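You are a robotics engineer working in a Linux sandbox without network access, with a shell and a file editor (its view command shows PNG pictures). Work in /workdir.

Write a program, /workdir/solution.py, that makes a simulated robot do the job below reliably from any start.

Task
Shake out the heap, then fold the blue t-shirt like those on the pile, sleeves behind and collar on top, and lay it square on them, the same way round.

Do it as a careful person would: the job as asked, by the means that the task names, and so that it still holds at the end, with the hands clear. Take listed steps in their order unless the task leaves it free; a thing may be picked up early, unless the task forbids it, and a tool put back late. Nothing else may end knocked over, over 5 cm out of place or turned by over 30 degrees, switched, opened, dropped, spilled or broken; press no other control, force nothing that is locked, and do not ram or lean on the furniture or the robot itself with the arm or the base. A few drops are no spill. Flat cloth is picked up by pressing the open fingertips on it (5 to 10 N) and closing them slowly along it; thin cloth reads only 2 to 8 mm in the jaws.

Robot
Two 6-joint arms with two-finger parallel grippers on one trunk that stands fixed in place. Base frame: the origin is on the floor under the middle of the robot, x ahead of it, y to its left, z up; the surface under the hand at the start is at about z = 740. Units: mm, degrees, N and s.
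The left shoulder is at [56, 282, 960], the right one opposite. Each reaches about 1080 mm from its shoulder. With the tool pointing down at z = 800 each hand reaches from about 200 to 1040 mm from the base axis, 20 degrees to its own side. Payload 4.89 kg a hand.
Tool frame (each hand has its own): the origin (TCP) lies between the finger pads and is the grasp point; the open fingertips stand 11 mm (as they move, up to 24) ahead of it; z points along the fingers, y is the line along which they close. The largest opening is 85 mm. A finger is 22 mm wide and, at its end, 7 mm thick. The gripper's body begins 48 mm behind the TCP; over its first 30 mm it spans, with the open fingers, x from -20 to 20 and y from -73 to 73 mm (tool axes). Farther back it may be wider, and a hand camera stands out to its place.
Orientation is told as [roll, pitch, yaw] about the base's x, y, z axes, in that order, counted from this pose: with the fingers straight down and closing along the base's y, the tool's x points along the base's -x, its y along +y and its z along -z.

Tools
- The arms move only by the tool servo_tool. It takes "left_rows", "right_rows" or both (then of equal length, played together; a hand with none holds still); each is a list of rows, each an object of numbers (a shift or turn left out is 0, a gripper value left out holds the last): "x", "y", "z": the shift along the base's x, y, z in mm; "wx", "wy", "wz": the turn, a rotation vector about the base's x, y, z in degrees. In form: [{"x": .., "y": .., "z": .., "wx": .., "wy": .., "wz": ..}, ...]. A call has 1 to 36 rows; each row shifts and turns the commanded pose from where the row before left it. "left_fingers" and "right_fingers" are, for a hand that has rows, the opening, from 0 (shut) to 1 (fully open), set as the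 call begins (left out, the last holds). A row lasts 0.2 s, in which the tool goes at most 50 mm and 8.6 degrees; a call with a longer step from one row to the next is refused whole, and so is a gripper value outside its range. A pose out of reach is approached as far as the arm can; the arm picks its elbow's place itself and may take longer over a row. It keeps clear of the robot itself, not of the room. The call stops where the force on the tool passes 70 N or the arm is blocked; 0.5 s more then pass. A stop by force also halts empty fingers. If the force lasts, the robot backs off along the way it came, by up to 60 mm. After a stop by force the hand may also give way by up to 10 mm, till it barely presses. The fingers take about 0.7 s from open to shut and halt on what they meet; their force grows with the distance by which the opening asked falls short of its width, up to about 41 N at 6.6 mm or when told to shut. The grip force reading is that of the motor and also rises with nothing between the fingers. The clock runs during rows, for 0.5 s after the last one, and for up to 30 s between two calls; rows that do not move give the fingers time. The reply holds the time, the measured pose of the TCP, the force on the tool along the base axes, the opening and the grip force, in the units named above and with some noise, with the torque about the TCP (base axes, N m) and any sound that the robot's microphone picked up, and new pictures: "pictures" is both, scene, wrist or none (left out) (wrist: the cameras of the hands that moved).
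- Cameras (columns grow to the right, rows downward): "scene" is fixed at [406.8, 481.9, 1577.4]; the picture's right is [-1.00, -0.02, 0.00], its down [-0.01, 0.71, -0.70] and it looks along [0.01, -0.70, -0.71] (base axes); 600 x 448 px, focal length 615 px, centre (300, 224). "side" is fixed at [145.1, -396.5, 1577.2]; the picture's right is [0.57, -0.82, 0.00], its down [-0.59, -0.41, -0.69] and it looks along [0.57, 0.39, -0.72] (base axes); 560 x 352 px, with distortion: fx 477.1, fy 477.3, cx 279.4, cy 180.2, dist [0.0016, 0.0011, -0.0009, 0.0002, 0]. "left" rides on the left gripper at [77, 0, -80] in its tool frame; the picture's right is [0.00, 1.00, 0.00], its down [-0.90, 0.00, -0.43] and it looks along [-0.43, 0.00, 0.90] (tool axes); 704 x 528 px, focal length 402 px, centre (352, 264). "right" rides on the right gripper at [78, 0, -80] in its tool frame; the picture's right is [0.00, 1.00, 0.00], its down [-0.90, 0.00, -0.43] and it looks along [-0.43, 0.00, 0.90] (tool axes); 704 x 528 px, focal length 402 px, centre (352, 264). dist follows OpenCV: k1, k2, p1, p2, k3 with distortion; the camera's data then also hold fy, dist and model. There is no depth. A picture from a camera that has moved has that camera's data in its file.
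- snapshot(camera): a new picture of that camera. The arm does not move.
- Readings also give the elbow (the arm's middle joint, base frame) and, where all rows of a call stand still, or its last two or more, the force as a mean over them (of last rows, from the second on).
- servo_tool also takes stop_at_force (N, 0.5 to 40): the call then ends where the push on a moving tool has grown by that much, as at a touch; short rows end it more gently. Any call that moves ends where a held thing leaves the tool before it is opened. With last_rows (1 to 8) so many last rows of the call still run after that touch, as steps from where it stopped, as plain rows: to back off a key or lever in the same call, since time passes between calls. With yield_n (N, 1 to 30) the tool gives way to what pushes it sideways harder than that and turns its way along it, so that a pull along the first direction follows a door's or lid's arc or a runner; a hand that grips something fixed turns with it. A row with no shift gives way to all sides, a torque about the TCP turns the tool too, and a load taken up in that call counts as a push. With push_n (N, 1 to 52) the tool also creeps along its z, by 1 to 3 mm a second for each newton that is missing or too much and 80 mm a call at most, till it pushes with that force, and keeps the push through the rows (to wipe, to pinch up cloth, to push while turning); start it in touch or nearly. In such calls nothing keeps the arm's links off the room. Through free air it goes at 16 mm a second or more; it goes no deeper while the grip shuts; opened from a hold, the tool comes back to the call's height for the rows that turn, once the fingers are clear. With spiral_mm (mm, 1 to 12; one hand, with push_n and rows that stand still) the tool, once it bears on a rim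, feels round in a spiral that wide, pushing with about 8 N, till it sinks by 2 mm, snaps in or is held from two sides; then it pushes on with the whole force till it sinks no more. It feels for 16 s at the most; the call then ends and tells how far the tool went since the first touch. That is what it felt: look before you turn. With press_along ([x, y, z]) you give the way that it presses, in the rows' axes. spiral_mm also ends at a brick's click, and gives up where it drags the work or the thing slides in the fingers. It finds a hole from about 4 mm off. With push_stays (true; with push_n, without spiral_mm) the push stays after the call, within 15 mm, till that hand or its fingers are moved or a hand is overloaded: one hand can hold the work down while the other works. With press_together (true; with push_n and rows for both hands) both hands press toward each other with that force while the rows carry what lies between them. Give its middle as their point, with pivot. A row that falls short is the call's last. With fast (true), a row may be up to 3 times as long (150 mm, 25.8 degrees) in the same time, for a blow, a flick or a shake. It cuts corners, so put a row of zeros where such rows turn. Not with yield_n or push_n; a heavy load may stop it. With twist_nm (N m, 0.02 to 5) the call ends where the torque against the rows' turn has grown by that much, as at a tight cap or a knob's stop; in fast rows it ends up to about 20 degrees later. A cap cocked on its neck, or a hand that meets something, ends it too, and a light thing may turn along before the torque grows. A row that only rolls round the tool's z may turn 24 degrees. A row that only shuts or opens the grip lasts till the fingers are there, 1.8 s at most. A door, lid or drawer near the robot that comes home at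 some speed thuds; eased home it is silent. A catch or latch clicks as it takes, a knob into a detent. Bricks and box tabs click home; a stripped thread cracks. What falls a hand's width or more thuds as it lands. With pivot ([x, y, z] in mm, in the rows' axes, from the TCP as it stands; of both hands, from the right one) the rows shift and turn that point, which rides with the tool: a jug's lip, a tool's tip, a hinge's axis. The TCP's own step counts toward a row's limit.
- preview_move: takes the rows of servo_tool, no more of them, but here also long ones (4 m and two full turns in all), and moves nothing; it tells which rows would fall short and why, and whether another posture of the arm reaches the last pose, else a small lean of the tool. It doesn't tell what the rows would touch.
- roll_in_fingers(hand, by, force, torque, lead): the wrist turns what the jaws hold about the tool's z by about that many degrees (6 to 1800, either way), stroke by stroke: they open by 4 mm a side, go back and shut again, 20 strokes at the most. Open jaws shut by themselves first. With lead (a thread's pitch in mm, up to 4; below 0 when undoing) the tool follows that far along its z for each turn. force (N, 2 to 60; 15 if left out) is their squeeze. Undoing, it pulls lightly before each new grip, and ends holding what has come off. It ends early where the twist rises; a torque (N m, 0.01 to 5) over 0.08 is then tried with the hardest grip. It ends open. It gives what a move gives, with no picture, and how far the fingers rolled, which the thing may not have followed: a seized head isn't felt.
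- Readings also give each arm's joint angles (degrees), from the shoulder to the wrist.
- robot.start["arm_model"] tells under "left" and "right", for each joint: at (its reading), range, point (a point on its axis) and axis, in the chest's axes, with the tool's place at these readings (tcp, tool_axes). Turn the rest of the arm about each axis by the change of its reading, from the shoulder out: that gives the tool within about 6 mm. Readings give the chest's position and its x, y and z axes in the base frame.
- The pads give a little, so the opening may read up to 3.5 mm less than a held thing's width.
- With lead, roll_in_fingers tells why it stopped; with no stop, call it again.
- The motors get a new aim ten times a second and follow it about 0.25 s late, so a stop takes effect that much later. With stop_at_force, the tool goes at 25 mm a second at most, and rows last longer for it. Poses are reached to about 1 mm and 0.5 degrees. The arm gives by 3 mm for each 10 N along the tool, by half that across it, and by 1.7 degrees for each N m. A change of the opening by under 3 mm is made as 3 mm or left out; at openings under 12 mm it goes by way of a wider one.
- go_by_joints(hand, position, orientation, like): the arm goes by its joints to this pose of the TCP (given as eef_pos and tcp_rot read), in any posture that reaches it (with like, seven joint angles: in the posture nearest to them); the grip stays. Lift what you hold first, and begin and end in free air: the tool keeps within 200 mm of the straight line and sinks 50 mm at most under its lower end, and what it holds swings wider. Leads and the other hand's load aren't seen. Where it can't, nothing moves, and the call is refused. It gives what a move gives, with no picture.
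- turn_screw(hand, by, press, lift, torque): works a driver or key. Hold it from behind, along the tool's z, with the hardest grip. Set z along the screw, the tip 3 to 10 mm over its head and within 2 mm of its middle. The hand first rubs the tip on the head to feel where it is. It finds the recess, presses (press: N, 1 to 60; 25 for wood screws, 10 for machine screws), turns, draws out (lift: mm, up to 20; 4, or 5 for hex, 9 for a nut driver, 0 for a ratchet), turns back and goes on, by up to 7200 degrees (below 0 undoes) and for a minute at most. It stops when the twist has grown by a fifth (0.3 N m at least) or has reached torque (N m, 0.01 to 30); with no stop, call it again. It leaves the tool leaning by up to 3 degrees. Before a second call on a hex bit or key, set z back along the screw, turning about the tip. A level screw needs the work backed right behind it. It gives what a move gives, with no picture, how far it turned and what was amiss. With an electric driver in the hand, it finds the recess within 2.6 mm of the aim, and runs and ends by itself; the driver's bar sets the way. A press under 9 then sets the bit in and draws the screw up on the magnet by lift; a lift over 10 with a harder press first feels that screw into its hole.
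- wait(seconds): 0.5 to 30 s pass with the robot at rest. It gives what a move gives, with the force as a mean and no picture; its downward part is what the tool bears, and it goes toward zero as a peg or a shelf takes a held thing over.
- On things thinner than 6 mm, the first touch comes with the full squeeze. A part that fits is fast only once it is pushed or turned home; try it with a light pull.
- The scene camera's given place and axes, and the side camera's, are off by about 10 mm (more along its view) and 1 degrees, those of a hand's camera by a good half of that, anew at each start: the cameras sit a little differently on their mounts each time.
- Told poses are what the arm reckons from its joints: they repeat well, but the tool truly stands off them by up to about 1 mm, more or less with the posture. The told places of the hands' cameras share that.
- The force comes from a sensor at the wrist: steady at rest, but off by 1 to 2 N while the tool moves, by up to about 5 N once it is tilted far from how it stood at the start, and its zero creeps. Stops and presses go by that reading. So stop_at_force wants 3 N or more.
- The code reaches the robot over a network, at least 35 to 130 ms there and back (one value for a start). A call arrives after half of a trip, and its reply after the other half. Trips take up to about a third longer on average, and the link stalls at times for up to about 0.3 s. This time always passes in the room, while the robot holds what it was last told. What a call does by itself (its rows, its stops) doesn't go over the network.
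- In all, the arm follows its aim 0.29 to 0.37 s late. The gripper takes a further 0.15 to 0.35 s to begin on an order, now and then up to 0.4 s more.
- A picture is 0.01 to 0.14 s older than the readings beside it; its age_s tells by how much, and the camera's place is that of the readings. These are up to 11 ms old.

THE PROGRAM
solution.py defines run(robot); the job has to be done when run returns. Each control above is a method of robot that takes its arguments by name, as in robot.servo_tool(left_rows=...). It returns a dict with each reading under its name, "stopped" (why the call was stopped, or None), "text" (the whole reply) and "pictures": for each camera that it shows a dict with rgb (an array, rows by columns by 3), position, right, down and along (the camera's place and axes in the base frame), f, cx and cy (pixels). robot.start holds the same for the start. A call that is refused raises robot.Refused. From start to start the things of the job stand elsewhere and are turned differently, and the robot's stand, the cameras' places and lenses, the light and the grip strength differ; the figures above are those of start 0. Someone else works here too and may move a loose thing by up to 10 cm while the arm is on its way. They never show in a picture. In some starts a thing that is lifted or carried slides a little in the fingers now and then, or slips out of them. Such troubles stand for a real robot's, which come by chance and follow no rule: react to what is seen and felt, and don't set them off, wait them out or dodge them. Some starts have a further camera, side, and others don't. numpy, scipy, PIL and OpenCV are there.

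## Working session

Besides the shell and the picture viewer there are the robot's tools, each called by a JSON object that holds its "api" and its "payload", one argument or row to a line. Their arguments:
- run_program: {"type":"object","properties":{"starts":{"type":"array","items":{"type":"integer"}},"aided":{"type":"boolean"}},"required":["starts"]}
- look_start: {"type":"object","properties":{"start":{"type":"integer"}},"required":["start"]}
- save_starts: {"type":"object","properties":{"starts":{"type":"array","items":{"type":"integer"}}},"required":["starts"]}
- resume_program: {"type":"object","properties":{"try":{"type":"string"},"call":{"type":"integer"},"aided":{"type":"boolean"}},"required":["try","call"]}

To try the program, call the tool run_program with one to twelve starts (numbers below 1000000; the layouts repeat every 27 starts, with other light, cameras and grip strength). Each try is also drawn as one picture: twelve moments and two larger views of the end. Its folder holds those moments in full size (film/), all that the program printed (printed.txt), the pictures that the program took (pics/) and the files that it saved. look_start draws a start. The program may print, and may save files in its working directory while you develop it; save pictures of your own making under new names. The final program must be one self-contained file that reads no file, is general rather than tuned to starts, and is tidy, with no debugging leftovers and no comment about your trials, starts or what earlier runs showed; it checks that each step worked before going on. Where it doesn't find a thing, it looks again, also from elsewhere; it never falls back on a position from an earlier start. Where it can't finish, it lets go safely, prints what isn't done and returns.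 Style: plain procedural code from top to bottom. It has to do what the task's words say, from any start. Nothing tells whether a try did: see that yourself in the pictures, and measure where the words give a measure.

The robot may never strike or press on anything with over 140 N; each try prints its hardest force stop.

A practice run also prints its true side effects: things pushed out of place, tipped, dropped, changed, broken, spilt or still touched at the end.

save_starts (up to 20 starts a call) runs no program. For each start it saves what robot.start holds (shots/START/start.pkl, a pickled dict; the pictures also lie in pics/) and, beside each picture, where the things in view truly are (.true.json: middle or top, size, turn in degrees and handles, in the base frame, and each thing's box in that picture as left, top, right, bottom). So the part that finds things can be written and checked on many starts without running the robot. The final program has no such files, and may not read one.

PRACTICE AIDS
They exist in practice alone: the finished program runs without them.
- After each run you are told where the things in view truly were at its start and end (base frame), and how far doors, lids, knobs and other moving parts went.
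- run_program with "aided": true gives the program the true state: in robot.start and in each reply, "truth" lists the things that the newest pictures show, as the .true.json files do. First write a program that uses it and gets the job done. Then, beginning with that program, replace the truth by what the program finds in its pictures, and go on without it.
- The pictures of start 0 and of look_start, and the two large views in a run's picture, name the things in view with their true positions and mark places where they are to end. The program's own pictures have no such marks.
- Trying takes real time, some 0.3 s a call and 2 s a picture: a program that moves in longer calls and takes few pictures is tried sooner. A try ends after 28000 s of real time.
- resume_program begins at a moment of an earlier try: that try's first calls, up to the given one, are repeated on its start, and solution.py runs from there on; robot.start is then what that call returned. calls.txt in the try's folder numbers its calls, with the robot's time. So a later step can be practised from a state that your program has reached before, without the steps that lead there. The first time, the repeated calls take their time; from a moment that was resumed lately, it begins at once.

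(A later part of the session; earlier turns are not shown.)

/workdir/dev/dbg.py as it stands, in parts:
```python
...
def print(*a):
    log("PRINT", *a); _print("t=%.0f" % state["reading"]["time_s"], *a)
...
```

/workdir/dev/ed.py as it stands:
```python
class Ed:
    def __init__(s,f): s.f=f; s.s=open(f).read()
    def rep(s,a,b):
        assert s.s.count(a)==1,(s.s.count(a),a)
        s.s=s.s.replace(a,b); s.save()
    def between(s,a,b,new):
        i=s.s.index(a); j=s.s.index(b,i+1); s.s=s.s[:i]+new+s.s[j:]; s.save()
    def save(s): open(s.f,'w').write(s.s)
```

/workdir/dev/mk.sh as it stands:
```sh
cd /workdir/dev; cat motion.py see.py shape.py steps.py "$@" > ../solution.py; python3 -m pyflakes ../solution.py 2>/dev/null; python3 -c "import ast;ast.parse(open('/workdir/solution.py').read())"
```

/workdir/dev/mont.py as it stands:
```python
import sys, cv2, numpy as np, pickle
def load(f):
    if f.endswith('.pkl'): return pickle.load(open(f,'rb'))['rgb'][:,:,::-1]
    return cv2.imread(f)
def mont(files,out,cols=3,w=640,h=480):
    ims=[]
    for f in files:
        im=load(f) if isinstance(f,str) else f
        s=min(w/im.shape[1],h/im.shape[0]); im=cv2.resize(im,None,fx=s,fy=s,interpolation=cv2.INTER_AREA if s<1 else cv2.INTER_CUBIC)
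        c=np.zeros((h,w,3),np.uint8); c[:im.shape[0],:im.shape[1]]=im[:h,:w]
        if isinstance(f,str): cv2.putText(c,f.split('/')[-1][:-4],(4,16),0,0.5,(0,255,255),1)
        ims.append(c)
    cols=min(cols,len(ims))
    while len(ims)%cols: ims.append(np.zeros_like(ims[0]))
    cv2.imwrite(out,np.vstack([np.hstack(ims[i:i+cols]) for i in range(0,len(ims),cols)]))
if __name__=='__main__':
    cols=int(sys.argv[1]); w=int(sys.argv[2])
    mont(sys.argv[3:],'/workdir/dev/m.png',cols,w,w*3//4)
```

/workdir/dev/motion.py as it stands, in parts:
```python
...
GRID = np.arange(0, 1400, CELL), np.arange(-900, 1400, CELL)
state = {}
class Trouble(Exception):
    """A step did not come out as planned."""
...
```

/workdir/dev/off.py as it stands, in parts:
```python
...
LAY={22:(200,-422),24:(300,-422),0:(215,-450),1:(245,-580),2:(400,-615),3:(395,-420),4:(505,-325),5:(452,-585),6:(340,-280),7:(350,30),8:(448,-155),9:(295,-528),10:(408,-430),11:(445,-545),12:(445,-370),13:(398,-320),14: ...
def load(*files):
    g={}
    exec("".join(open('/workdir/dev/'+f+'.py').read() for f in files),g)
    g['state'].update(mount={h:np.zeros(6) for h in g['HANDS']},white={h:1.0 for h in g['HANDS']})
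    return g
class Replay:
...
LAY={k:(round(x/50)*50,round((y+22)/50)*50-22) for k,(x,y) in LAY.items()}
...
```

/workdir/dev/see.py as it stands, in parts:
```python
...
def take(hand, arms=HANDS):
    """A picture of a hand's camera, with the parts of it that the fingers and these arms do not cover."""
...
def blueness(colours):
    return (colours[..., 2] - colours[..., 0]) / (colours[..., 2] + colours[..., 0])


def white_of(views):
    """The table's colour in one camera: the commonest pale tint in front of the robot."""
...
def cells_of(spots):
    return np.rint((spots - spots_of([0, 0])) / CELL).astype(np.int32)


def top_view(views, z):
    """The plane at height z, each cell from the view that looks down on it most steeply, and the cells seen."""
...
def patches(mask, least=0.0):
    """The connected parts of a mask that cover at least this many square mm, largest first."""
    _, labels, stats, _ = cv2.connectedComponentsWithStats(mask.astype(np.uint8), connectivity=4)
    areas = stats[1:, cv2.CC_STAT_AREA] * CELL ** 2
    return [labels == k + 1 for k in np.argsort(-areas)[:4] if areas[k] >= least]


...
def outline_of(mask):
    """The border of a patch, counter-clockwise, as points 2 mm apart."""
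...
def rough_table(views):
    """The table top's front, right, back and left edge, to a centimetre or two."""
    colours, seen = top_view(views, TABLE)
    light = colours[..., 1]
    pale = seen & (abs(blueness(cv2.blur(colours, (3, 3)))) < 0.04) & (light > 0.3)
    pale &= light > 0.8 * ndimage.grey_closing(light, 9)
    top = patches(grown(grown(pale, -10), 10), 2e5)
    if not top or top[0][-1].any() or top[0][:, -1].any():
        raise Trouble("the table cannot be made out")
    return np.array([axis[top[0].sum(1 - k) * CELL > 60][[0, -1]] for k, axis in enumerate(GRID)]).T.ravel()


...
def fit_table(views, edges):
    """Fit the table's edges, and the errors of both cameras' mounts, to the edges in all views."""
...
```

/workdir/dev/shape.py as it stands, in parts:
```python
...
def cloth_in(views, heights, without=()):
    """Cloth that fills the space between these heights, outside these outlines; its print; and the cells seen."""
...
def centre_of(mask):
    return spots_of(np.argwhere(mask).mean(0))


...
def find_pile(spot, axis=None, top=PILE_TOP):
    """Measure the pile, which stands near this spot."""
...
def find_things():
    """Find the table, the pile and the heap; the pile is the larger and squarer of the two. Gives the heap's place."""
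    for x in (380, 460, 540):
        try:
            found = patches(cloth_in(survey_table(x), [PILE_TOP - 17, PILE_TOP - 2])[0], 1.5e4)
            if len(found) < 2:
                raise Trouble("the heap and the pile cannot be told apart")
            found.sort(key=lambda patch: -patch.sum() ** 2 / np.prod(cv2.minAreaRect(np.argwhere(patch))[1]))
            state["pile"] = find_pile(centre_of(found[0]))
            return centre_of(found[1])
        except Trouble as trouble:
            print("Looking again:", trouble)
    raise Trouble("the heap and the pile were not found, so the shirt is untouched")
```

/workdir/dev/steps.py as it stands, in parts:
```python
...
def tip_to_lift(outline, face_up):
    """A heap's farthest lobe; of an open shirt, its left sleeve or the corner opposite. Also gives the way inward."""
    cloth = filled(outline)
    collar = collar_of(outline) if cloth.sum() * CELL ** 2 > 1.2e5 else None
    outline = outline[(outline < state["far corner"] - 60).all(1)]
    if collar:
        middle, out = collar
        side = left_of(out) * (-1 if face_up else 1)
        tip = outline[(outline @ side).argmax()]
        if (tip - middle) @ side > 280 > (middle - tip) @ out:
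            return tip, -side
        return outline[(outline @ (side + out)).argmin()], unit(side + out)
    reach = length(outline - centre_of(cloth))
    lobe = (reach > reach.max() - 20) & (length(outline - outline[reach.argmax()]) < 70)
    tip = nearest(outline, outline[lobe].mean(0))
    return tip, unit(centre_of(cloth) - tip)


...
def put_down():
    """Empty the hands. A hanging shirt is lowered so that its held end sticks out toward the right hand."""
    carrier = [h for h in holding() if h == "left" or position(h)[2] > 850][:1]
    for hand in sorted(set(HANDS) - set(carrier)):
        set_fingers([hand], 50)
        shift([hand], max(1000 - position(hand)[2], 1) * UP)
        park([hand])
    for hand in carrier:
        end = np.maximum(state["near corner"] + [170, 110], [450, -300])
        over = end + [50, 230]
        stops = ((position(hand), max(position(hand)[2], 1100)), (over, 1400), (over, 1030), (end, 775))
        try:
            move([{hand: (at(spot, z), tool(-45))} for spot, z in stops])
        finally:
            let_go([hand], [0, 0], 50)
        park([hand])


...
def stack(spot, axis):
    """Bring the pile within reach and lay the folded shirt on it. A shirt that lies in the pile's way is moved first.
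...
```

View /workdir/dev/m.png

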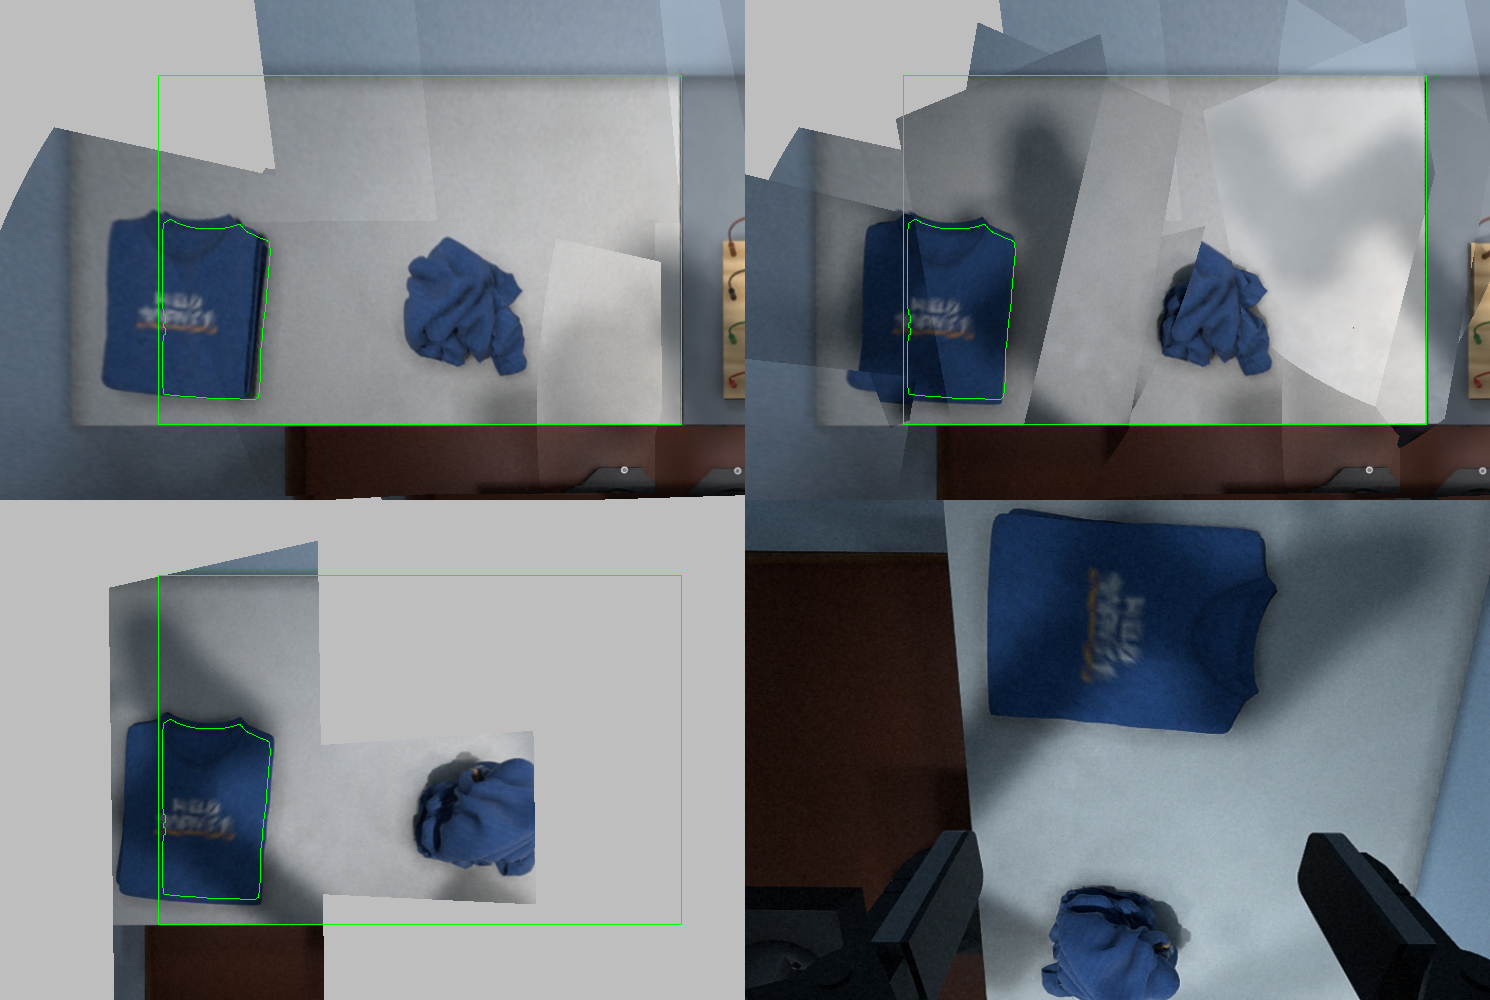

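```bash
cd /workdir/dev; nproc; cat > f89.py <<'E'
from off import *
from scipy.spatial.transform import Rotation
from scipy import ndimage
from multiprocessing import Pool
g=load('motion','see','shape'); st=g['state']; from types import SimpleNamespace as N; G=N(**g)
num=lambda f:int(f.split('/')[-1].split('_')[0])
def J(f):
    p=json.load(open(f[:-4]+'.json')); p['rgb']=cv2.imread(f)[...,::-1]; return p
CT=np.array([[0,1,0],[-0.9026,0,-0.4305],[-0.4305,0,0.9026]]).T
def pose(p,h):
    R=np.stack([p[k] for k in ('right','down','along')],1)@CT.T
    return {h+'_eef_pos':np.array(p['position'])-R@G.CAMERA_AT,h+'_tcp_rot':Rotation.from_matrix(R@G.DOWN).as_euler('xyz',degrees=True),h+'_gripper_width':85}
def views(r,n=7):
    A={num(f):f for f in glob.glob(r+'/pics/*.png') if '000_' not in f}; K=sorted(A); V=[]
    st.update(mount={h:np.zeros(6) for h in G.HANDS},white={h:1.0 for h in G.HANDS})
    for a,b in list(zip(K[0:14:2],K[1:14:2]))[:n]:
        P={'left':J(A[a]),'right':J(A[b])}; rd={**pose(P['left'],'left'),**pose(P['right'],'right')}
        for h in G.HANDS: st.update(robot=Replay(P[h]),reading=rd); V.append(G.take(h))
    st['white']={h:G.white_of([v for v in V[:4] if v['hand']==h]) for h in G.HANDS}
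    return V
def one(r):
    cv2.setNumThreads(1)
    s=int(r.split('start')[-1]); c=np.array(LAY[s%27],float); V=views(r,2); col,seen=G.top_view(V,740)
    b=G.blueness(cv2.blur(col,(3,3))); L=col[...,1]
    def reg(x0,x1,y0,y1):
        i,j=G.cells_of(c+[x0,y0]),G.cells_of(c+[x1,y1]); k=(slice(i[0],j[0]),slice(j[1]-(j[1]-i[1]),j[1])); m=seen[k]
        return '%.3f/%.2f'%(np.median(b[k][m]),np.median(L[k][m])) if m.sum()>5 else '    -     '
    return '%s lay %2d rough err %s | corner %s wallL %s wallB %s right %s'%(r[-13:],s%27,(G.rough_table(V)-np.r_[c,c+[700,1220]]).round(),reg(100,600,1185,1205),reg(100,600,1240,1270),reg(720,750,200,1000),reg(100,600,-50,-20))
if __name__=='__main__':
    R=[r for k in sys.argv[1:] for r in sorted(glob.glob('/workdir/runs/'+k))]
    with Pool(4) as p:
        for l in p.imap(one,R): print(l,flush=True)
E
time OMP_NUM_THREADS=1 timeout 100 python3 f89.py '057*' '054*' '049*' '053*'
```

```text
2
057_start1081 lay  1 rough err [-4. 10.  4. -2.] | corner 0.039/0.50 wallL 0.169/0.46 wallB 0.124/0.77 right 0.090/0.54
057_start1083 lay  3 rough err [-10.  10.  -6.   0.] | corner 0.021/0.59 wallL 0.145/0.54 wallB 0.109/0.79 right 0.068/0.61
057_start1085 lay  5 rough err [-12.  -2.   0. -12.] | corner 0.020/0.62 wallL 0.141/0.64 wallB 0.110/0.82 right 0.067/0.66
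057_start1087 lay  7 rough err [  -8.   -8.  -14. -176.] | corner 0.043/0.58 wallL 0.155/0.51 wallB 0.116/0.74 right 0.070/0.64
057_start1089 lay  9 rough err [-12.   0.  -6. -10.] | corner 0.059/0.37 wallL 0.169/0.42 wallB 0.118/0.77 right 0.060/0.60
057_start1090 lay 10 rough err [-12.   6. -10.  -4.] | corner 0.020/0.64 wallL 0.139/0.58 wallB 0.116/0.83 right 0.067/0.56
057_start1091 lay 11 rough err [-14.   8.  -2.  -2.] | corner 0.021/0.64 wallL 0.143/0.58 wallB 0.114/0.83 right 0.066/0.68
057_start1093 lay 13 rough err [ -6. -10.   8. -22.] | corner 0.023/0.53 wallL 0.137/0.57 wallB 0.113/0.76 right 0.064/0.57
057_start1094 lay 14 rough err [ 0.  6.  2. -6.] | corner 0.021/0.58 wallL 0.141/0.55 wallB 0.118/0.77 right 0.081/0.54
057_start1100 lay 20 rough err [-16.  -2.  -2.   6.] | corner 0.024/0.70 wallL 0.137/0.63 wallB 0.116/0.78 right 0.050/0.72
057_start1104 lay 24 rough err [-2.  6. -4. -8.] | corner 0.021/0.55 wallL 0.137/0.53 wallB 0.115/0.77 right 0.067/0.58
057_start1106 lay 26 rough err [-10.   6.   2. -12.] | corner 0.023/0.55 wallL 0.143/0.53 wallB 0.110/0.82 right 0.073/0.61
054_start1026 lay  0 rough err [-6.  0. -2. -8.] | corner 0.031/0.46 wallL 0.146/0.48 wallB 0.116/0.73 right 0.064/0.62
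054_start1030 lay  4 rough err [-6. -8.  2. -6.] | corner 0.020/0.63 wallL 0.137/0.56 wallB 0.111/0.78 right 0.061/0.61
054_start1033 lay  7 rough err [  8.  -4.   4. -30.] | corner 0.051/0.56 wallL 0.137/0.62 wallB 0.110/0.79 right 0.083/0.52
054_start1034 lay  8 rough err [-8. -2. 14. 14.] | corner 0.021/0.63 wallL 0.138/0.47 wallB 0.115/0.68 right 0.065/0.69
054_start1038 lay 12 rough err [-20.  -4. -12.  -2.] | corner 0.020/0.62 wallL 0.137/0.60 wallB 0.105/0.84 right 0.065/0.63
054_start1042 lay 16 rough err [-14.   0.   0.  16.] | corner 0.018/0.70 wallL 0.133/0.54 wallB 0.115/0.77 right 0.060/0.57
054_start1043 lay 17 rough err [ -6.  12.  -4. -18.] | corner 0.013/0.59 wallL 0.125/0.62 wallB 0.108/0.83 right 0.062/0.56
054_start1044 lay 18 rough err [-16.  -4. -12.  -2.] | corner 0.026/0.67 wallL 0.142/0.64 wallB 0.116/0.84 right 0.065/0.75
054_start1048 lay 22 rough err [ -4.  -4.  -8. -12.] | corner 0.045/0.44 wallL 0.150/0.48 wallB 0.108/0.77 right 0.063/0.64
054_start1049 lay 23 rough err [-10.   2.  -6.   6.] | corner 0.013/0.65 wallL 0.131/0.54 wallB 0.107/0.82 right 0.068/0.61
054_start1052 lay 26 rough err [-6.  0. 20. -4.] | corner 0.021/0.66 wallL 0.137/0.62 wallB 0.110/0.68 right 0.065/0.63
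054_start1060 lay  7 rough err [0. 8. 2. 0.] | corner 0.006/0.60 wallL 0.125/0.51 wallB 0.095/0.76 right 0.071/0.57
049_start1001 lay  2 rough err [ -8.   0.   8. -12.] | corner 0.020/0.59 wallL 0.143/0.59 wallB 0.113/0.77 right 0.049/0.69
049_start1003 lay  4 rough err [-4. -4. 10.  6.] | corner 0.018/0.70 wallL 0.136/0.58 wallB 0.106/0.74 right 0.075/0.62
049_start1005 lay  6 rough err [ 0. -6. 16. -4.] | corner 0.013/0.63 wallL 0.128/0.57 wallB 0.112/0.78 right 0.065/0.62
049_start1006 lay  7 rough err [ -4. -12. -10. -14.] | corner 0.018/0.58 wallL 0.130/0.58 wallB 0.107/0.77 right 0.069/0.56
049_start1007 lay  8 rough err [-2. -2.  4.  2.] | corner 0.011/0.67 wallL 0.134/0.54 wallB 0.101/0.80 right 0.070/0.67
049_start1011 lay 12 rough err [-20. -10.  -8.   0.] | corner 0.020/0.62 wallL 0.136/0.58 wallB 0.113/0.78 right 0.065/0.62
049_start1014 lay 15 rough err [ -8. -14.  18.  -2.] | corner 0.021/0.70 wallL 0.140/0.66 wallB 0.112/0.80 right 0.063/0.71
049_start1015 lay 16 rough err [-12.   4.   6. -16.] | corner 0.011/0.60 wallL 0.133/0.60 wallB 0.109/0.79 right 0.063/0.60
049_start1017 lay 18 rough err [ -2. -10.  14.   0.] | corner 0.020/0.71 wallL 0.139/0.64 wallB 0.112/0.72 right 0.057/0.74
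049_start1018 lay 19 rough err [-4. -2. 14. -4.] | corner 0.064/0.41 wallL 0.171/0.44 wallB 0.115/0.71 right 0.084/0.48
049_start1020 lay 21 rough err [-4.  2. -4.  4.] | corner 0.013/0.62 wallL 0.141/0.52 wallB 0.111/0.79 right 0.081/0.51
049_start1021 lay 22 rough err [-12. -16. -10. -10.] | corner 0.025/0.48 wallL 0.140/0.51 wallB 0.111/0.76 right 0.066/0.61
/053_start169 lay  7 rough err [ 2. -8.  4.  8.] | corner 0.020/0.70 wallL 0.133/0.55 wallB 0.112/0.78 right 0.066/0.63
/053_start196 lay  7 rough err [-12. -14. -12. -18.] | corner 0.024/0.59 wallL 0.138/0.57 wallB 0.113/0.80 right 0.074/0.52
/053_start223 lay  7 rough err [ -4. -10.  -6.   6.] | corner 0.011/0.54 wallL 0.126/0.44 wallB 0.103/0.79 right 0.069/0.54
/053_start250 lay  7 rough err [  2.  -8.   0. -10.] | corner 0.005/0.58 wallL 0.124/0.55 wallB 0.098/0.74 right 0.071/0.44
real	0m18.143s
user	0m30.717s
sys	0m4.116s
```

```bash
cd /workdir/dev; cp see.py old/see_057.py; cp shape.py old/shape_057.py; cp steps.py old/steps_057.py; python3 - <<'E'
from ed import Ed
e=Ed('see.py')
e.rep('''    """The table top's front, right, back and left edge, to a centimetre or two."""''','''    """The table top's front, right, back and left edge, roughly. In the shade of the left wall it looks bluer."""''')
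e.rep('''    pale = seen & (abs(blueness(cv2.blur(colours, (3, 3)))) < 0.04) & (light > 0.3)
''','''    tint_limit = np.interp(GRID[1], (200, 600), (0.04, 0.075))
    pale = seen & (abs(blueness(cv2.blur(colours, (3, 3)))) < tint_limit) & (light > 0.3)
''')
e=Ed('shape.py')
e.rep('''            state["pile"] = find_pile(centre_of(found[0]))
''','''            state["pile"] = find_pile(centre_of(found[0]))
            if (state["pile"]["outline"] > state["far corner"] - 14).any():
                raise Trouble("the pile reaches beyond the edge found for the table")
''')
E
cat > f90.py <<'E'
from f89 import *
def two(r):
    cv2.setNumThreads(1)
    try:
        s=int(r.split('start')[-1]); c=np.array(LAY[s%27],float); T=np.r_[c,c+[700,1220]]; V=views(r)
        e=G.rough_table(V[:4]); f=G.fit_table(V,e); r2=G.rough_table(V); z=G.fit_table(V,np.maximum(r2,[-np.inf]*3+[f[3]]))
        st['near corner'],st['far corner']=z[:2],z[2:]
        P=G.patches(G.cloth_in(V,[762,777])[0],1.5e4); P.sort(key=lambda patch: -patch.sum() ** 2 / np.prod(cv2.minAreaRect(np.argwhere(patch))[1]))
        return '%s lay %2d rough %s r2 %s final %s room %s pile off %s'%(r[-13:],s%27,(e-T).round().astype(int),(r2-T).round().astype(int),(z-T).round().astype(int),(z[2:]-G.outline_of(P[0]).max(0)).round(),(G.centre_of(P[0])-PILE[s%27][:2]).round())
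    except Exception as t: return r+' '+repr(t)
if __name__=='__main__':
    R=[r for k in sys.argv[1:] for r in sorted(glob.glob('/workdir/runs/'+k))]
    with Pool(2) as p:
        for l in p.imap(two,R): print(l,flush=True)
E
time OMP_NUM_THREADS=1 timeout 200 python3 f90.py '057*' '054*' '049*' '053*' '052*'
```

```text
057_start1081 lay  1 rough [-4 10  6  2] r2 [ 0  0 -2 -2] final [ 0  1 -1  0] room [297. 124.] pile off [-8.  1.]
057_start1083 lay  3 rough [-10  10  -4   2] r2 [-2  0 -2 -2] final [ 0  0 -2 -1] room [302.  63.] pile off [-7. -2.]
057_start1085 lay  5 rough [-12  -2   0  -8] r2 [-4  2 -2 -2] final [ 2  3 -1  0] room [233. 128.] pile off [-7. -4.]
057_start1087 lay  7 rough [ -8  -8 -12   6] r2 [-2  0 -2 -2] final [ 1 -1  0 -2] room [294. 108.] pile off [-9. -2.]
057_start1089 lay  9 rough [-12   0  -6  -4] r2 [ 0  0 -2 -2] final [ 0 -1 -1 -2] room [216. 108.] pile off [-9. -2.]
057_start1090 lay 10 rough [-14   6 -10   0] r2 [-2  2 -2  0] final [ 1  2 -2  0] room [203. 124.] pile off [-10.   1.]
057_start1091 lay 11 rough [-14   8   2   2] r2 [-6  2 -4 -2] final [-1  0 -3 -2] room [258.  86.] pile off [-10.   0.]
057_start1093 lay 13 rough [ -6 -10   8 -18] r2 [-4  0 -4 -2] final [-2 -1 -3 -1] room [282. 131.] pile off [-9. -3.]
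057_start1094 lay 14 rough [ 0  6  2 -2] r2 [-2  0 -2 -2] final [-1  1 -2  0] room [210. 120.] pile off [-9. -1.]
057_start1100 lay 20 rough [-16  -2   2  10] r2 [-6  2 -2  0] final [-1  1 -1  1] room [237. 125.] pile off [-9. -0.]
057_start1104 lay 24 rough [-2  6 -4 -4] r2 [-2  2 -2  0] final [-1  1 -1  2] room [274. 124.] pile off [-8.  1.]
057_start1106 lay 26 rough [-10   6   2  -8] r2 [-4  2  0  2] final [-2  0 -1  2] room [314.  68.] pile off [-8.  0.]
054_start1026 lay  0 rough [-6  0 -2 -6] r2 [ 0  0  0 -2] final [ 0  1 -1  1] room [236.  73.] pile off [-7.  2.]
054_start1030 lay  4 rough [-6 -8  2 -2] r2 [-6  0  0  0] final [0 1 0 1] room [237. 105.] pile off [-9. -0.]
054_start1033 lay  7 rough [  8  -4   6 -24] r2 [-2  0  0  0] final [-1  1 -1  1] room [288. 113.] pile off [-6. -1.]
054_start1034 lay  8 rough [-8 -2 20 20] r2 [-6  2 -2  0] final [-1  0 -1  1] room [246.  97.] pile off [-12.  -0.]
054_start1038 lay 12 rough [-22  -4 -12   2] r2 [-4  0 -2  0] final [ 0  2 -1  1] room [210. 119.] pile off [-9. -2.]
054_start1042 lay 16 rough [-16   0   4  20] r2 [-6  0 -2  2] final [-2 -1 -1  1] room [312.  95.] pile off [-86.  26.]
054_start1043 lay 17 rough [ -6  12  -2 -12] r2 [-2  0  0 -2] final [ 0  0  0 -1] room [186. 113.] pile off [ 36. -11.]
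054_start1044 lay 18 rough [-18  -4 -12   2] r2 [-10   0  -4  -2] final [-2 -1 -2 -1] room [293.  97.] pile off [-32.  -4.]
054_start1048 lay 22 rough [-4 -4 -8 -6] r2 [-2  2  0  2] final [-1  3 -2  3] room [312. 110.] pile off [-8.  2.]
054_start1049 lay 23 rough [-10   2  -4   8] r2 [-2  0  0  0] final [-2  1 -1  1] room [218. 129.] pile off [  5. -19.]
054_start1052 lay 26 rough [-6  0 22  0] r2 [-2  0  2  2] final [-2  1  0  2] room [312.  68.] pile off [-6. -1.]
054_start1060 lay  7 rough [-2  8  6  6] r2 [-4  0  0 -2] final [-1 -1 -2 -2] room [290. 110.] pile off [-9. -4.]
049_start1001 lay  2 rough [ -8   0  10 -10] r2 [-4  0  0 -2] final [ 0 -1  0 -2] room [212.  95.] pile off [-8. -0.]
049_start1003 lay  4 rough [-6 -4 12 10] r2 [-6  0 -2  0] final [-1  1 -1  2] room [238. 104.] pile off [-10.  -0.]
049_start1005 lay  6 rough [ 0 -6 16  0] r2 [-4  0  0  0] final [-2  0 -2  0] room [246. 116.] pile off [-10.  -1.]
049_start1006 lay  7 rough [ -6 -12  -6 -10] r2 [-4  2 -2 -2] final [-1  1 -3 -1] room [292. 111.] pile off [-9. -3.]
049_start1007 lay  8 rough [-2 -2  6  4] r2 [-4  0  0 -2] final [-1  2 -2  1] room [242.  97.] pile off [-10.  -2.]
049_start1011 lay 12 rough [-22 -10  -8   4] r2 [-6  0  0  0] final [-1  1  0  2] room [210. 120.] pile off [-9. -2.]
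049_start1014 lay 15 rough [ -8 -14  22   0] r2 [-4  0  0 -2] final [ 0  0  0 -1] room [247. 115.] pile off [-21. -18.]
049_start1015 lay 16 rough [-12   4   8 -12] r2 [-8  0 -2 -2] final [-1 -2 -2 -2] room [313.  96.] pile off [-86.  23.]
049_start1017 lay 18 rough [ -2 -10  16   4] r2 [-6  2 -2  0] final [ 1  1 -1  0] room [287.  96.] pile off [-30.  -3.]
049_start1018 lay 19 rough [-4 -2 14 -2] r2 [-2  2 -2 -2] final [ 1  1 -1 -2] room [183. 101.] pile off [-10.   1.]
049_start1020 lay 21 rough [-6  2 -4  6] r2 [-2  0 -2 -2] final [ 0  0 -1 -2] room [288. 114.] pile off [-9. -2.]
049_start1021 lay 22 rough [-12 -16  -8  -8] r2 [-30   0  -4  -2] final [-36   0  -4  -4] room [313. 108.] pile off [-10.  -3.]
/053_start169 lay  7 rough [ 2 -8 10 12] r2 [-4 -2  0 -2] final [-2 -1 -1 -2] room [289. 110.] pile off [-8. -2.]
/053_start196 lay  7 rough [-14 -14 -12 -14] r2 [-4  0 -2 -2] final [ 1 -1 -1 -4] room [298. 108.] pile off [-9. -4.]
/053_start223 lay  7 rough [ -6 -10   0  10] r2 [-2  0  2 -2] final [ 0  0 -1 -2] room [290. 110.] pile off [-7. -3.]
/053_start250 lay  7 rough [ 2 -8  6 -6] r2 [-6  0  0 -2] final [-1 -1 -1 -2] room [291. 110.] pile off [-9. -4.]
/052_start135 lay  0 rough [ 8  4 14 -2] r2 [ 0  0 -2 -4] final [ 1  0  0 -2] room [237.  72.] pile off [-7.  0.]
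/052_start136 lay  1 rough [-12  -2  -8  16] r2 [-6  0 -4  0] final [-2 -1 -2 -2] room [303. 122.] pile off [-12.   1.]
/052_start139 lay  4 rough [-12  -6   4  16] r2 [-8  0 -2 -2] final [-3  1 -3  1] room [240. 105.] pile off [-11.  -1.]
/052_start142 lay  7 rough [ 0 -4 12 16] r2 [-4 -2  0  2] final [-3 -1 -1  3] room [289. 111.] pile off [-8.  1.]
/052_start143 lay  8 rough [-12  -6   2   0] r2 [-4  0 -2 -4] final [ 0  0 -1 -3] room [245.  97.] pile off [-12.  -5.]
/052_start144 lay  9 rough [ 2  4 12  0] r2 [-2  2 -4 -2] final [-1  0 -3 -2] room [214. 108.] pile off [-10.  -2.]
/052_start147 lay 12 rough [-12   6  -8 -14] r2 [-6  2 -4  0] final [-2  1 -4  0] room [210. 120.] pile off [-11.  -2.]
/052_start149 lay 14 rough [-6 -4 18  0] r2 [-2  0  0  0] final [-1  0  0  1] room [210. 121.] pile off [-8.  0.]
/052_start152 lay 17 rough [-2  4  0 -6] r2 [-2  0 -2 -2] final [-3  2 -4  1] room [181. 114.] pile off [ 36. -10.]
/052_start155 lay 20 rough [-2 -4  4  4] r2 [-4  0  0 -2] final [1 1 0 0] room [236. 128.] pile off [-7. -2.]
/052_start158 lay 23 rough [-2  4  6  2] r2 [-2  2  0  2] final [-1  0  1  2] room [221. 126.] pile off [  4. -17.]
/052_start159 lay 24 rough [-2  0  8  2] r2 [-2  0  0 -2] final [-1  1 -2  0] room [272. 122.] pile off [-8. -1.]
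real	2m8.476s
user	3m51.721s
sys	0m20.657s
```

```bash
cd /workdir/dev; cp see.py see_new.tmp; cp old/see_057.py see.py; OMP_NUM_THREADS=1 python3 f90.py '049*1021'; mv see_new.tmp see.py; grep -n tint_limit see.py; python3 dry.py 7 22 | grep -i -E "layout|not done|again|failed|sim"; sh mk.sh; cp ../solution.py old/final_058.py; awk 'length>120' ../solution.py | wc -l; diff old/final_057.py ../solution.py
```

```text
049_start1021 lay 22 rough [-12 -16 -10 -10] r2 [-30   0  -4  -6] final [-36  -1  -4  -4] room [313. 108.] pile off [-10.  -3.]
129:    tint_limit = np.interp(GRID[1], (200, 600), (0.04, 0.075))
130:    pale = seen & (abs(blueness(cv2.blur(colours, (3, 3)))) < tint_limit) & (light > 0.3)
layout 7 [350.  28.] (584, 997, -94)
  sim 237 s, cpu 1
layout 22 [ 200. -422.] (412, 550, -89)
  sim 243 s, cpu 1
0
366c366
<     """The table top's front, right, back and left edge, to a centimetre or two."""
---
>     """The table top's front, right, back and left edge, roughly. In the shade of the left wall it looks bluer."""
369c369,370
<     pale = seen & (abs(blueness(cv2.blur(colours, (3, 3)))) < 0.04) & (light > 0.3)
---
>     tint_limit = np.interp(GRID[1], (200, 600), (0.04, 0.075))
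>     pale = seen & (abs(blueness(cv2.blur(colours, (3, 3)))) < tint_limit) & (light > 0.3)
578a580,581
>             if (state["pile"]["outline"] > state["far corner"] - 14).any():
>                 raise Trouble("the pile reaches beyond the edge found for the table")
```

{"api": "run_program", "payload": {
  "starts": [1114,1141,1099,1102,1105,1116]
}}

```text
start 1114: the program ran to its end; ended at 320 s after 159 calls; force stops 0; side effects: none; picture: runs/058_start1114/film.png
truly, at the start (base frame, mm): blue t-shirt middle [561.0, 463.0, 784.0], its own corners (two of the hem, then the upper outer ends) [[468.0, 480.0, 744.0], [576.0, 479.0, 742.0], [449.0, 360.0, 752.0], [511.0, 539.0, 741.0]], the middle of its top edge [659.0, 402.0, 744.0], 12% lying open
truly, at the end (base frame, mm): blue t-shirt middle [575.0, 991.0, 793.0], its own corners (two of the hem, then the upper outer ends) [[737.0, 1043.0, 787.0], [682.0, 907.0, 794.0], [684.0, 1002.0, 794.0], [668.0, 960.0, 809.0]], the middle of its top edge [757.0, 981.0, 781.0], 28% lying open

start 1141: the program ran to its end; ended at 323 s after 159 calls; force stops 0; side effects: none; picture: runs/058_start1141/film.png
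truly, at the start (base frame, mm): blue t-shirt middle [561.0, 463.0, 784.0], its own corners (two of the hem, then the upper outer ends) [[468.0, 480.0, 744.0], [576.0, 479.0, 742.0], [449.0, 360.0, 752.0], [511.0, 539.0, 741.0]], the middle of its top edge [659.0, 402.0, 744.0], 12% lying open
truly, at the end (base frame, mm): blue t-shirt middle [571.0, 991.0, 794.0], its own corners (two of the hem, then the upper outer ends) [[740.0, 1063.0, 785.0], [688.0, 921.0, 788.0], [642.0, 1033.0, 784.0], [647.0, 941.0, 809.0]], the middle of its top edge [750.0, 994.0, 781.0], 27% lying open

start 1099: the program ran to its end; ended at 321 s after 160 calls; force stops 0; side effects: none; picture: runs/058_start1099/film.png
truly, at the start (base frame, mm): blue t-shirt middle [489.0, -88.0, 784.0], its own corners (two of the hem, then the upper outer ends) [[407.0, -134.0, 745.0], [491.0, -66.0, 742.0], [469.0, -238.0, 752.0], [402.0, -61.0, 741.0]], the middle of its top edge [604.0, -72.0, 744.0], 12% lying open
truly, at the end (base frame, mm): blue t-shirt middle [534.0, 430.0, 792.0], its own corners (two of the hem, then the upper outer ends) [[695.0, 448.0, 786.0], [675.0, 331.0, 792.0], [593.0, 469.0, 788.0], [598.0, 348.0, 804.0]], the middle of its top edge [704.0, 398.0, 781.0], 27% lying open

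start 1102: the program ran to its end; ended at 376 s after 174 calls; force stops 0; side effects: none; picture: runs/058_start1102/film.png
truly, at the start (base frame, mm): blue t-shirt middle [511.0, -23.0, 784.0], its own corners (two of the hem, then the upper outer ends) [[418.0, -5.0, 744.0], [527.0, -7.0, 742.0], [399.0, -125.0, 752.0], [462.0, 54.0, 741.0]], the middle of its top edge [609.0, -84.0, 744.0], 12% lying open; folded blue t-shirt middle [412.0, 550.0, 769.0], turned -89.0 degrees
truly, at the end (base frame, mm): blue t-shirt middle [387.0, 546.0, 793.0], its own corners (two of the hem, then the upper outer ends) [[535.0, 628.0, 783.0], [522.0, 484.0, 786.0], [425.0, 589.0, 799.0], [457.0, 487.0, 794.0]], the middle of its top edge [567.0, 555.0, 781.0], 27% lying open

start 1105: the program ran to its end; ended at 341 s after 161 calls; force stops 0; side effects: none; picture: runs/058_start1105/film.png
truly, at the start (base frame, mm): blue t-shirt middle [693.0, -92.0, 784.0], its own corners (two of the hem, then the upper outer ends) [[600.0, -73.0, 744.0], [708.0, -77.0, 742.0], [579.0, -192.0, 752.0], [644.0, -15.0, 741.0]], the middle of its top edge [790.0, -155.0, 744.0], 12% lying open; folded blue t-shirt middle [785.0, 472.0, 769.0], turned -86.0 degrees
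truly, at the end (base frame, mm): blue t-shirt middle [776.0, 481.0, 793.0], its own corners (two of the hem, then the upper outer ends) [[913.0, 562.0, 795.0], [926.0, 403.0, 782.0], [860.0, 502.0, 795.0], [859.0, 451.0, 806.0]], the middle of its top edge [948.0, 492.0, 781.0], 27% lying open

start 1116: the program ran to its end; ended at 379 s after 193 calls; force stops 0; side effects: none; picture: runs/058_start1116/film.png
truly, at the start (base frame, mm): blue t-shirt middle [552.0, -143.0, 784.0], its own corners (two of the hem, then the upper outer ends) [[459.0, -125.0, 745.0], [568.0, -127.0, 742.0], [440.0, -245.0, 752.0], [503.0, -66.0, 741.0]], the middle of its top edge [650.0, -204.0, 744.0], 12% lying open
truly, at the end (base frame, mm): blue t-shirt middle [594.0, 447.0, 793.0], its own corners (two of the hem, then the upper outer ends) [[745.0, 572.0, 783.0], [750.0, 373.0, 787.0], [657.0, 515.0, 785.0], [659.0, 409.0, 794.0]], the middle of its top edge [773.0, 462.0, 781.0], 28% lying open
Trying again: the two views disagree about the lowest corner
Trying again: the two views disagree about the lowest corner
An attempt failed: the two views disagree about the lowest corner
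```

```bash
cd /workdir/dev; python3 fm.py '058*'; cp m.png m058.png
```

```text
1099 lay 19 pile 274x355 end 270x354 | foot off   9 -14 turn  2.9 | beyond first pile L  2 R  5 N -2 F  7 | sticks out  6 | collar -15
1102 lay 22 pile 270x350 end 267x348 | foot off  -2 -10 turn  2.8 | beyond first pile L  5 R  8 N  6 F  0 | sticks out  7 | collar  -1
1105 lay 25 pile 272x353 end 267x356 | foot off   4  -4 turn  3.4 | beyond first pile L 27 R  4 N -0 F 11 | sticks out 18 | collar  -2
1114 lay  7 pile 269x348 end 273x357 | foot off   3  -8 turn  0.9 | beyond first pile L  6 R 12 N  5 F 13 | sticks out 10 | collar   3
1116 lay  9 pile 271x351 end 276x354 | foot off   4  -1 turn  2.5 | beyond first pile L 20 R -2 N -3 F  8 | sticks out  7 | collar  -4
1141 lay  7 pile 271x350 end 266x362 | foot off  -1 -12 turn  3.1 | beyond first pile L 12 R  3 N  2 F 14 | sticks out 10 | collar   6
```

View /workdir/dev/m058.png

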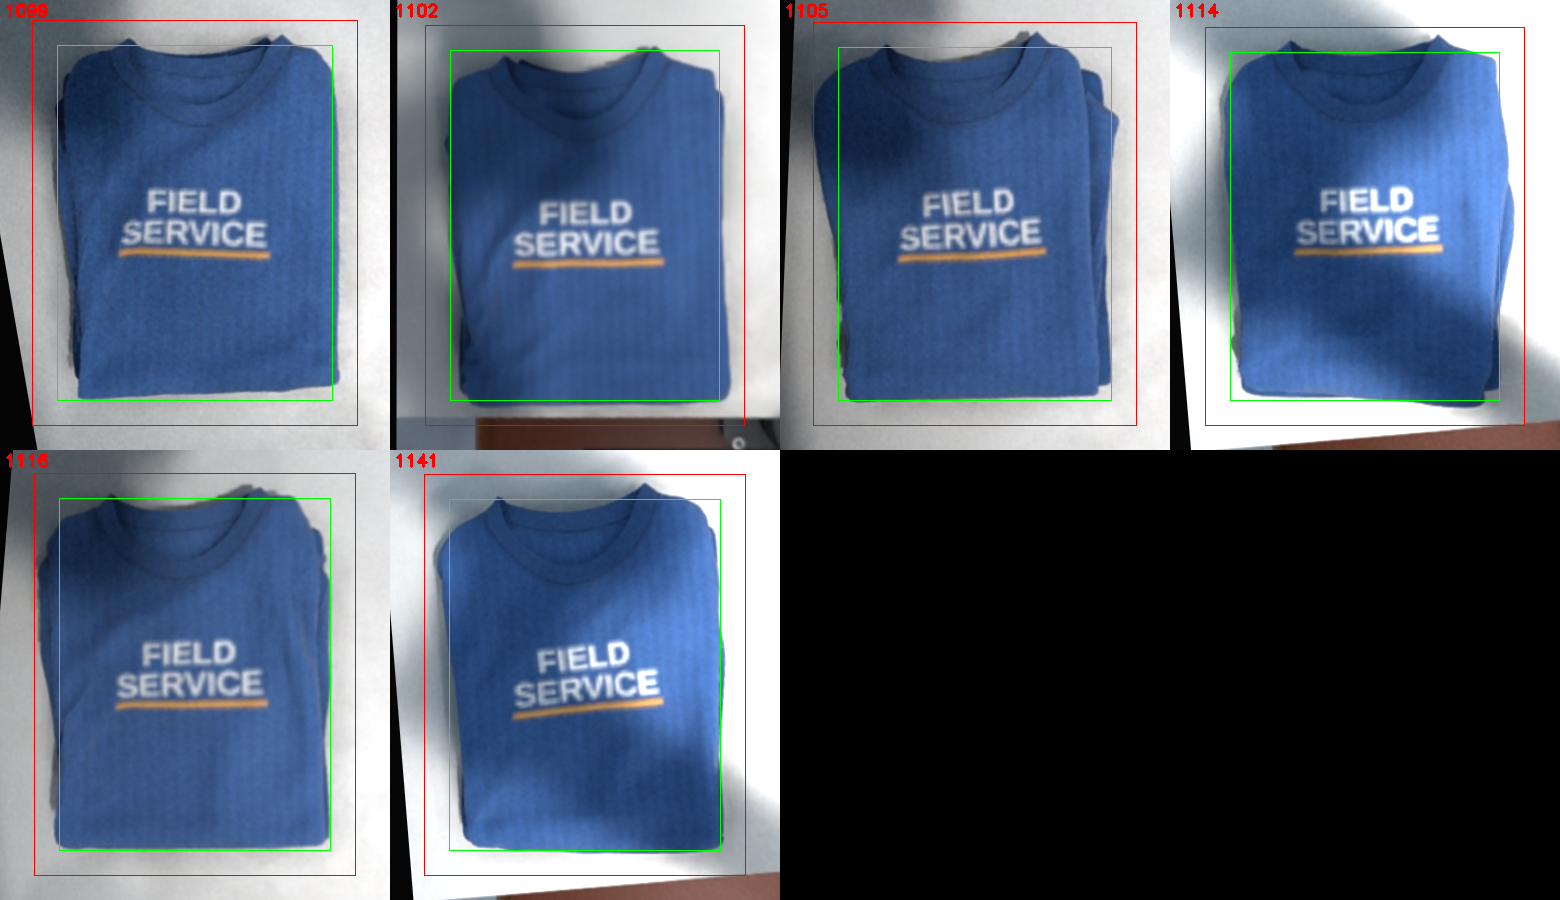

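```bash
cd /workdir/dev; python3 fl.py '058*'; cmp ../solution.py old/final_058.py && cmp ../solution.py ../runs/058_start1105/solution.py && echo "solution.py is the version just run"; python3 -m pyflakes ../solution.py; grep -n -E "open\(|pickle|imwrite|truth|^import|^from" ../solution.py
```

```text
1099 lay 19 at [449.  54.] pile 274x355 end 274x353 | foot off  -1  -5 turn  0.2 | beyond L  1 R  5 N  8 F -4 | collar -10
1102 lay 22 at [480. 160.] pile 268x348 end 269x351 | foot off   2  -9 turn  1.4 | beyond L  2 R 14 N -0 F  6 | collar   4
1105 lay 25 at [568.  67.] pile 277x352 end 273x359 | foot off   1   2 turn -1.6 | beyond L  8 R 15 N  0 F  6 | collar   1
1114 lay  7 at [363. 543.] pile 268x348 end 273x360 | foot off   0  -0 turn -2.8 | beyond L -1 R 18 N 10 F  9 | collar  -6
1116 lay  9 at [433.  59.] pile 270x351 end 275x352 | foot off   5  -4 turn  0.9 | beyond L 12 R  6 N -3 F  7 | collar   0
1141 lay  7 at [369. 537.] pile 270x351 end 268x363 | foot off  -2  -2 turn -0.3 | beyond L  6 R  6 N  6 F 10 | collar   7
solution.py is the version just run
8:import cv2
9:import numpy as np
10:from scipy import ndimage
11:from scipy.optimize import least_squares
12:from scipy.spatial.transform import Rotation
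python3.13: No module named pyflakes
```

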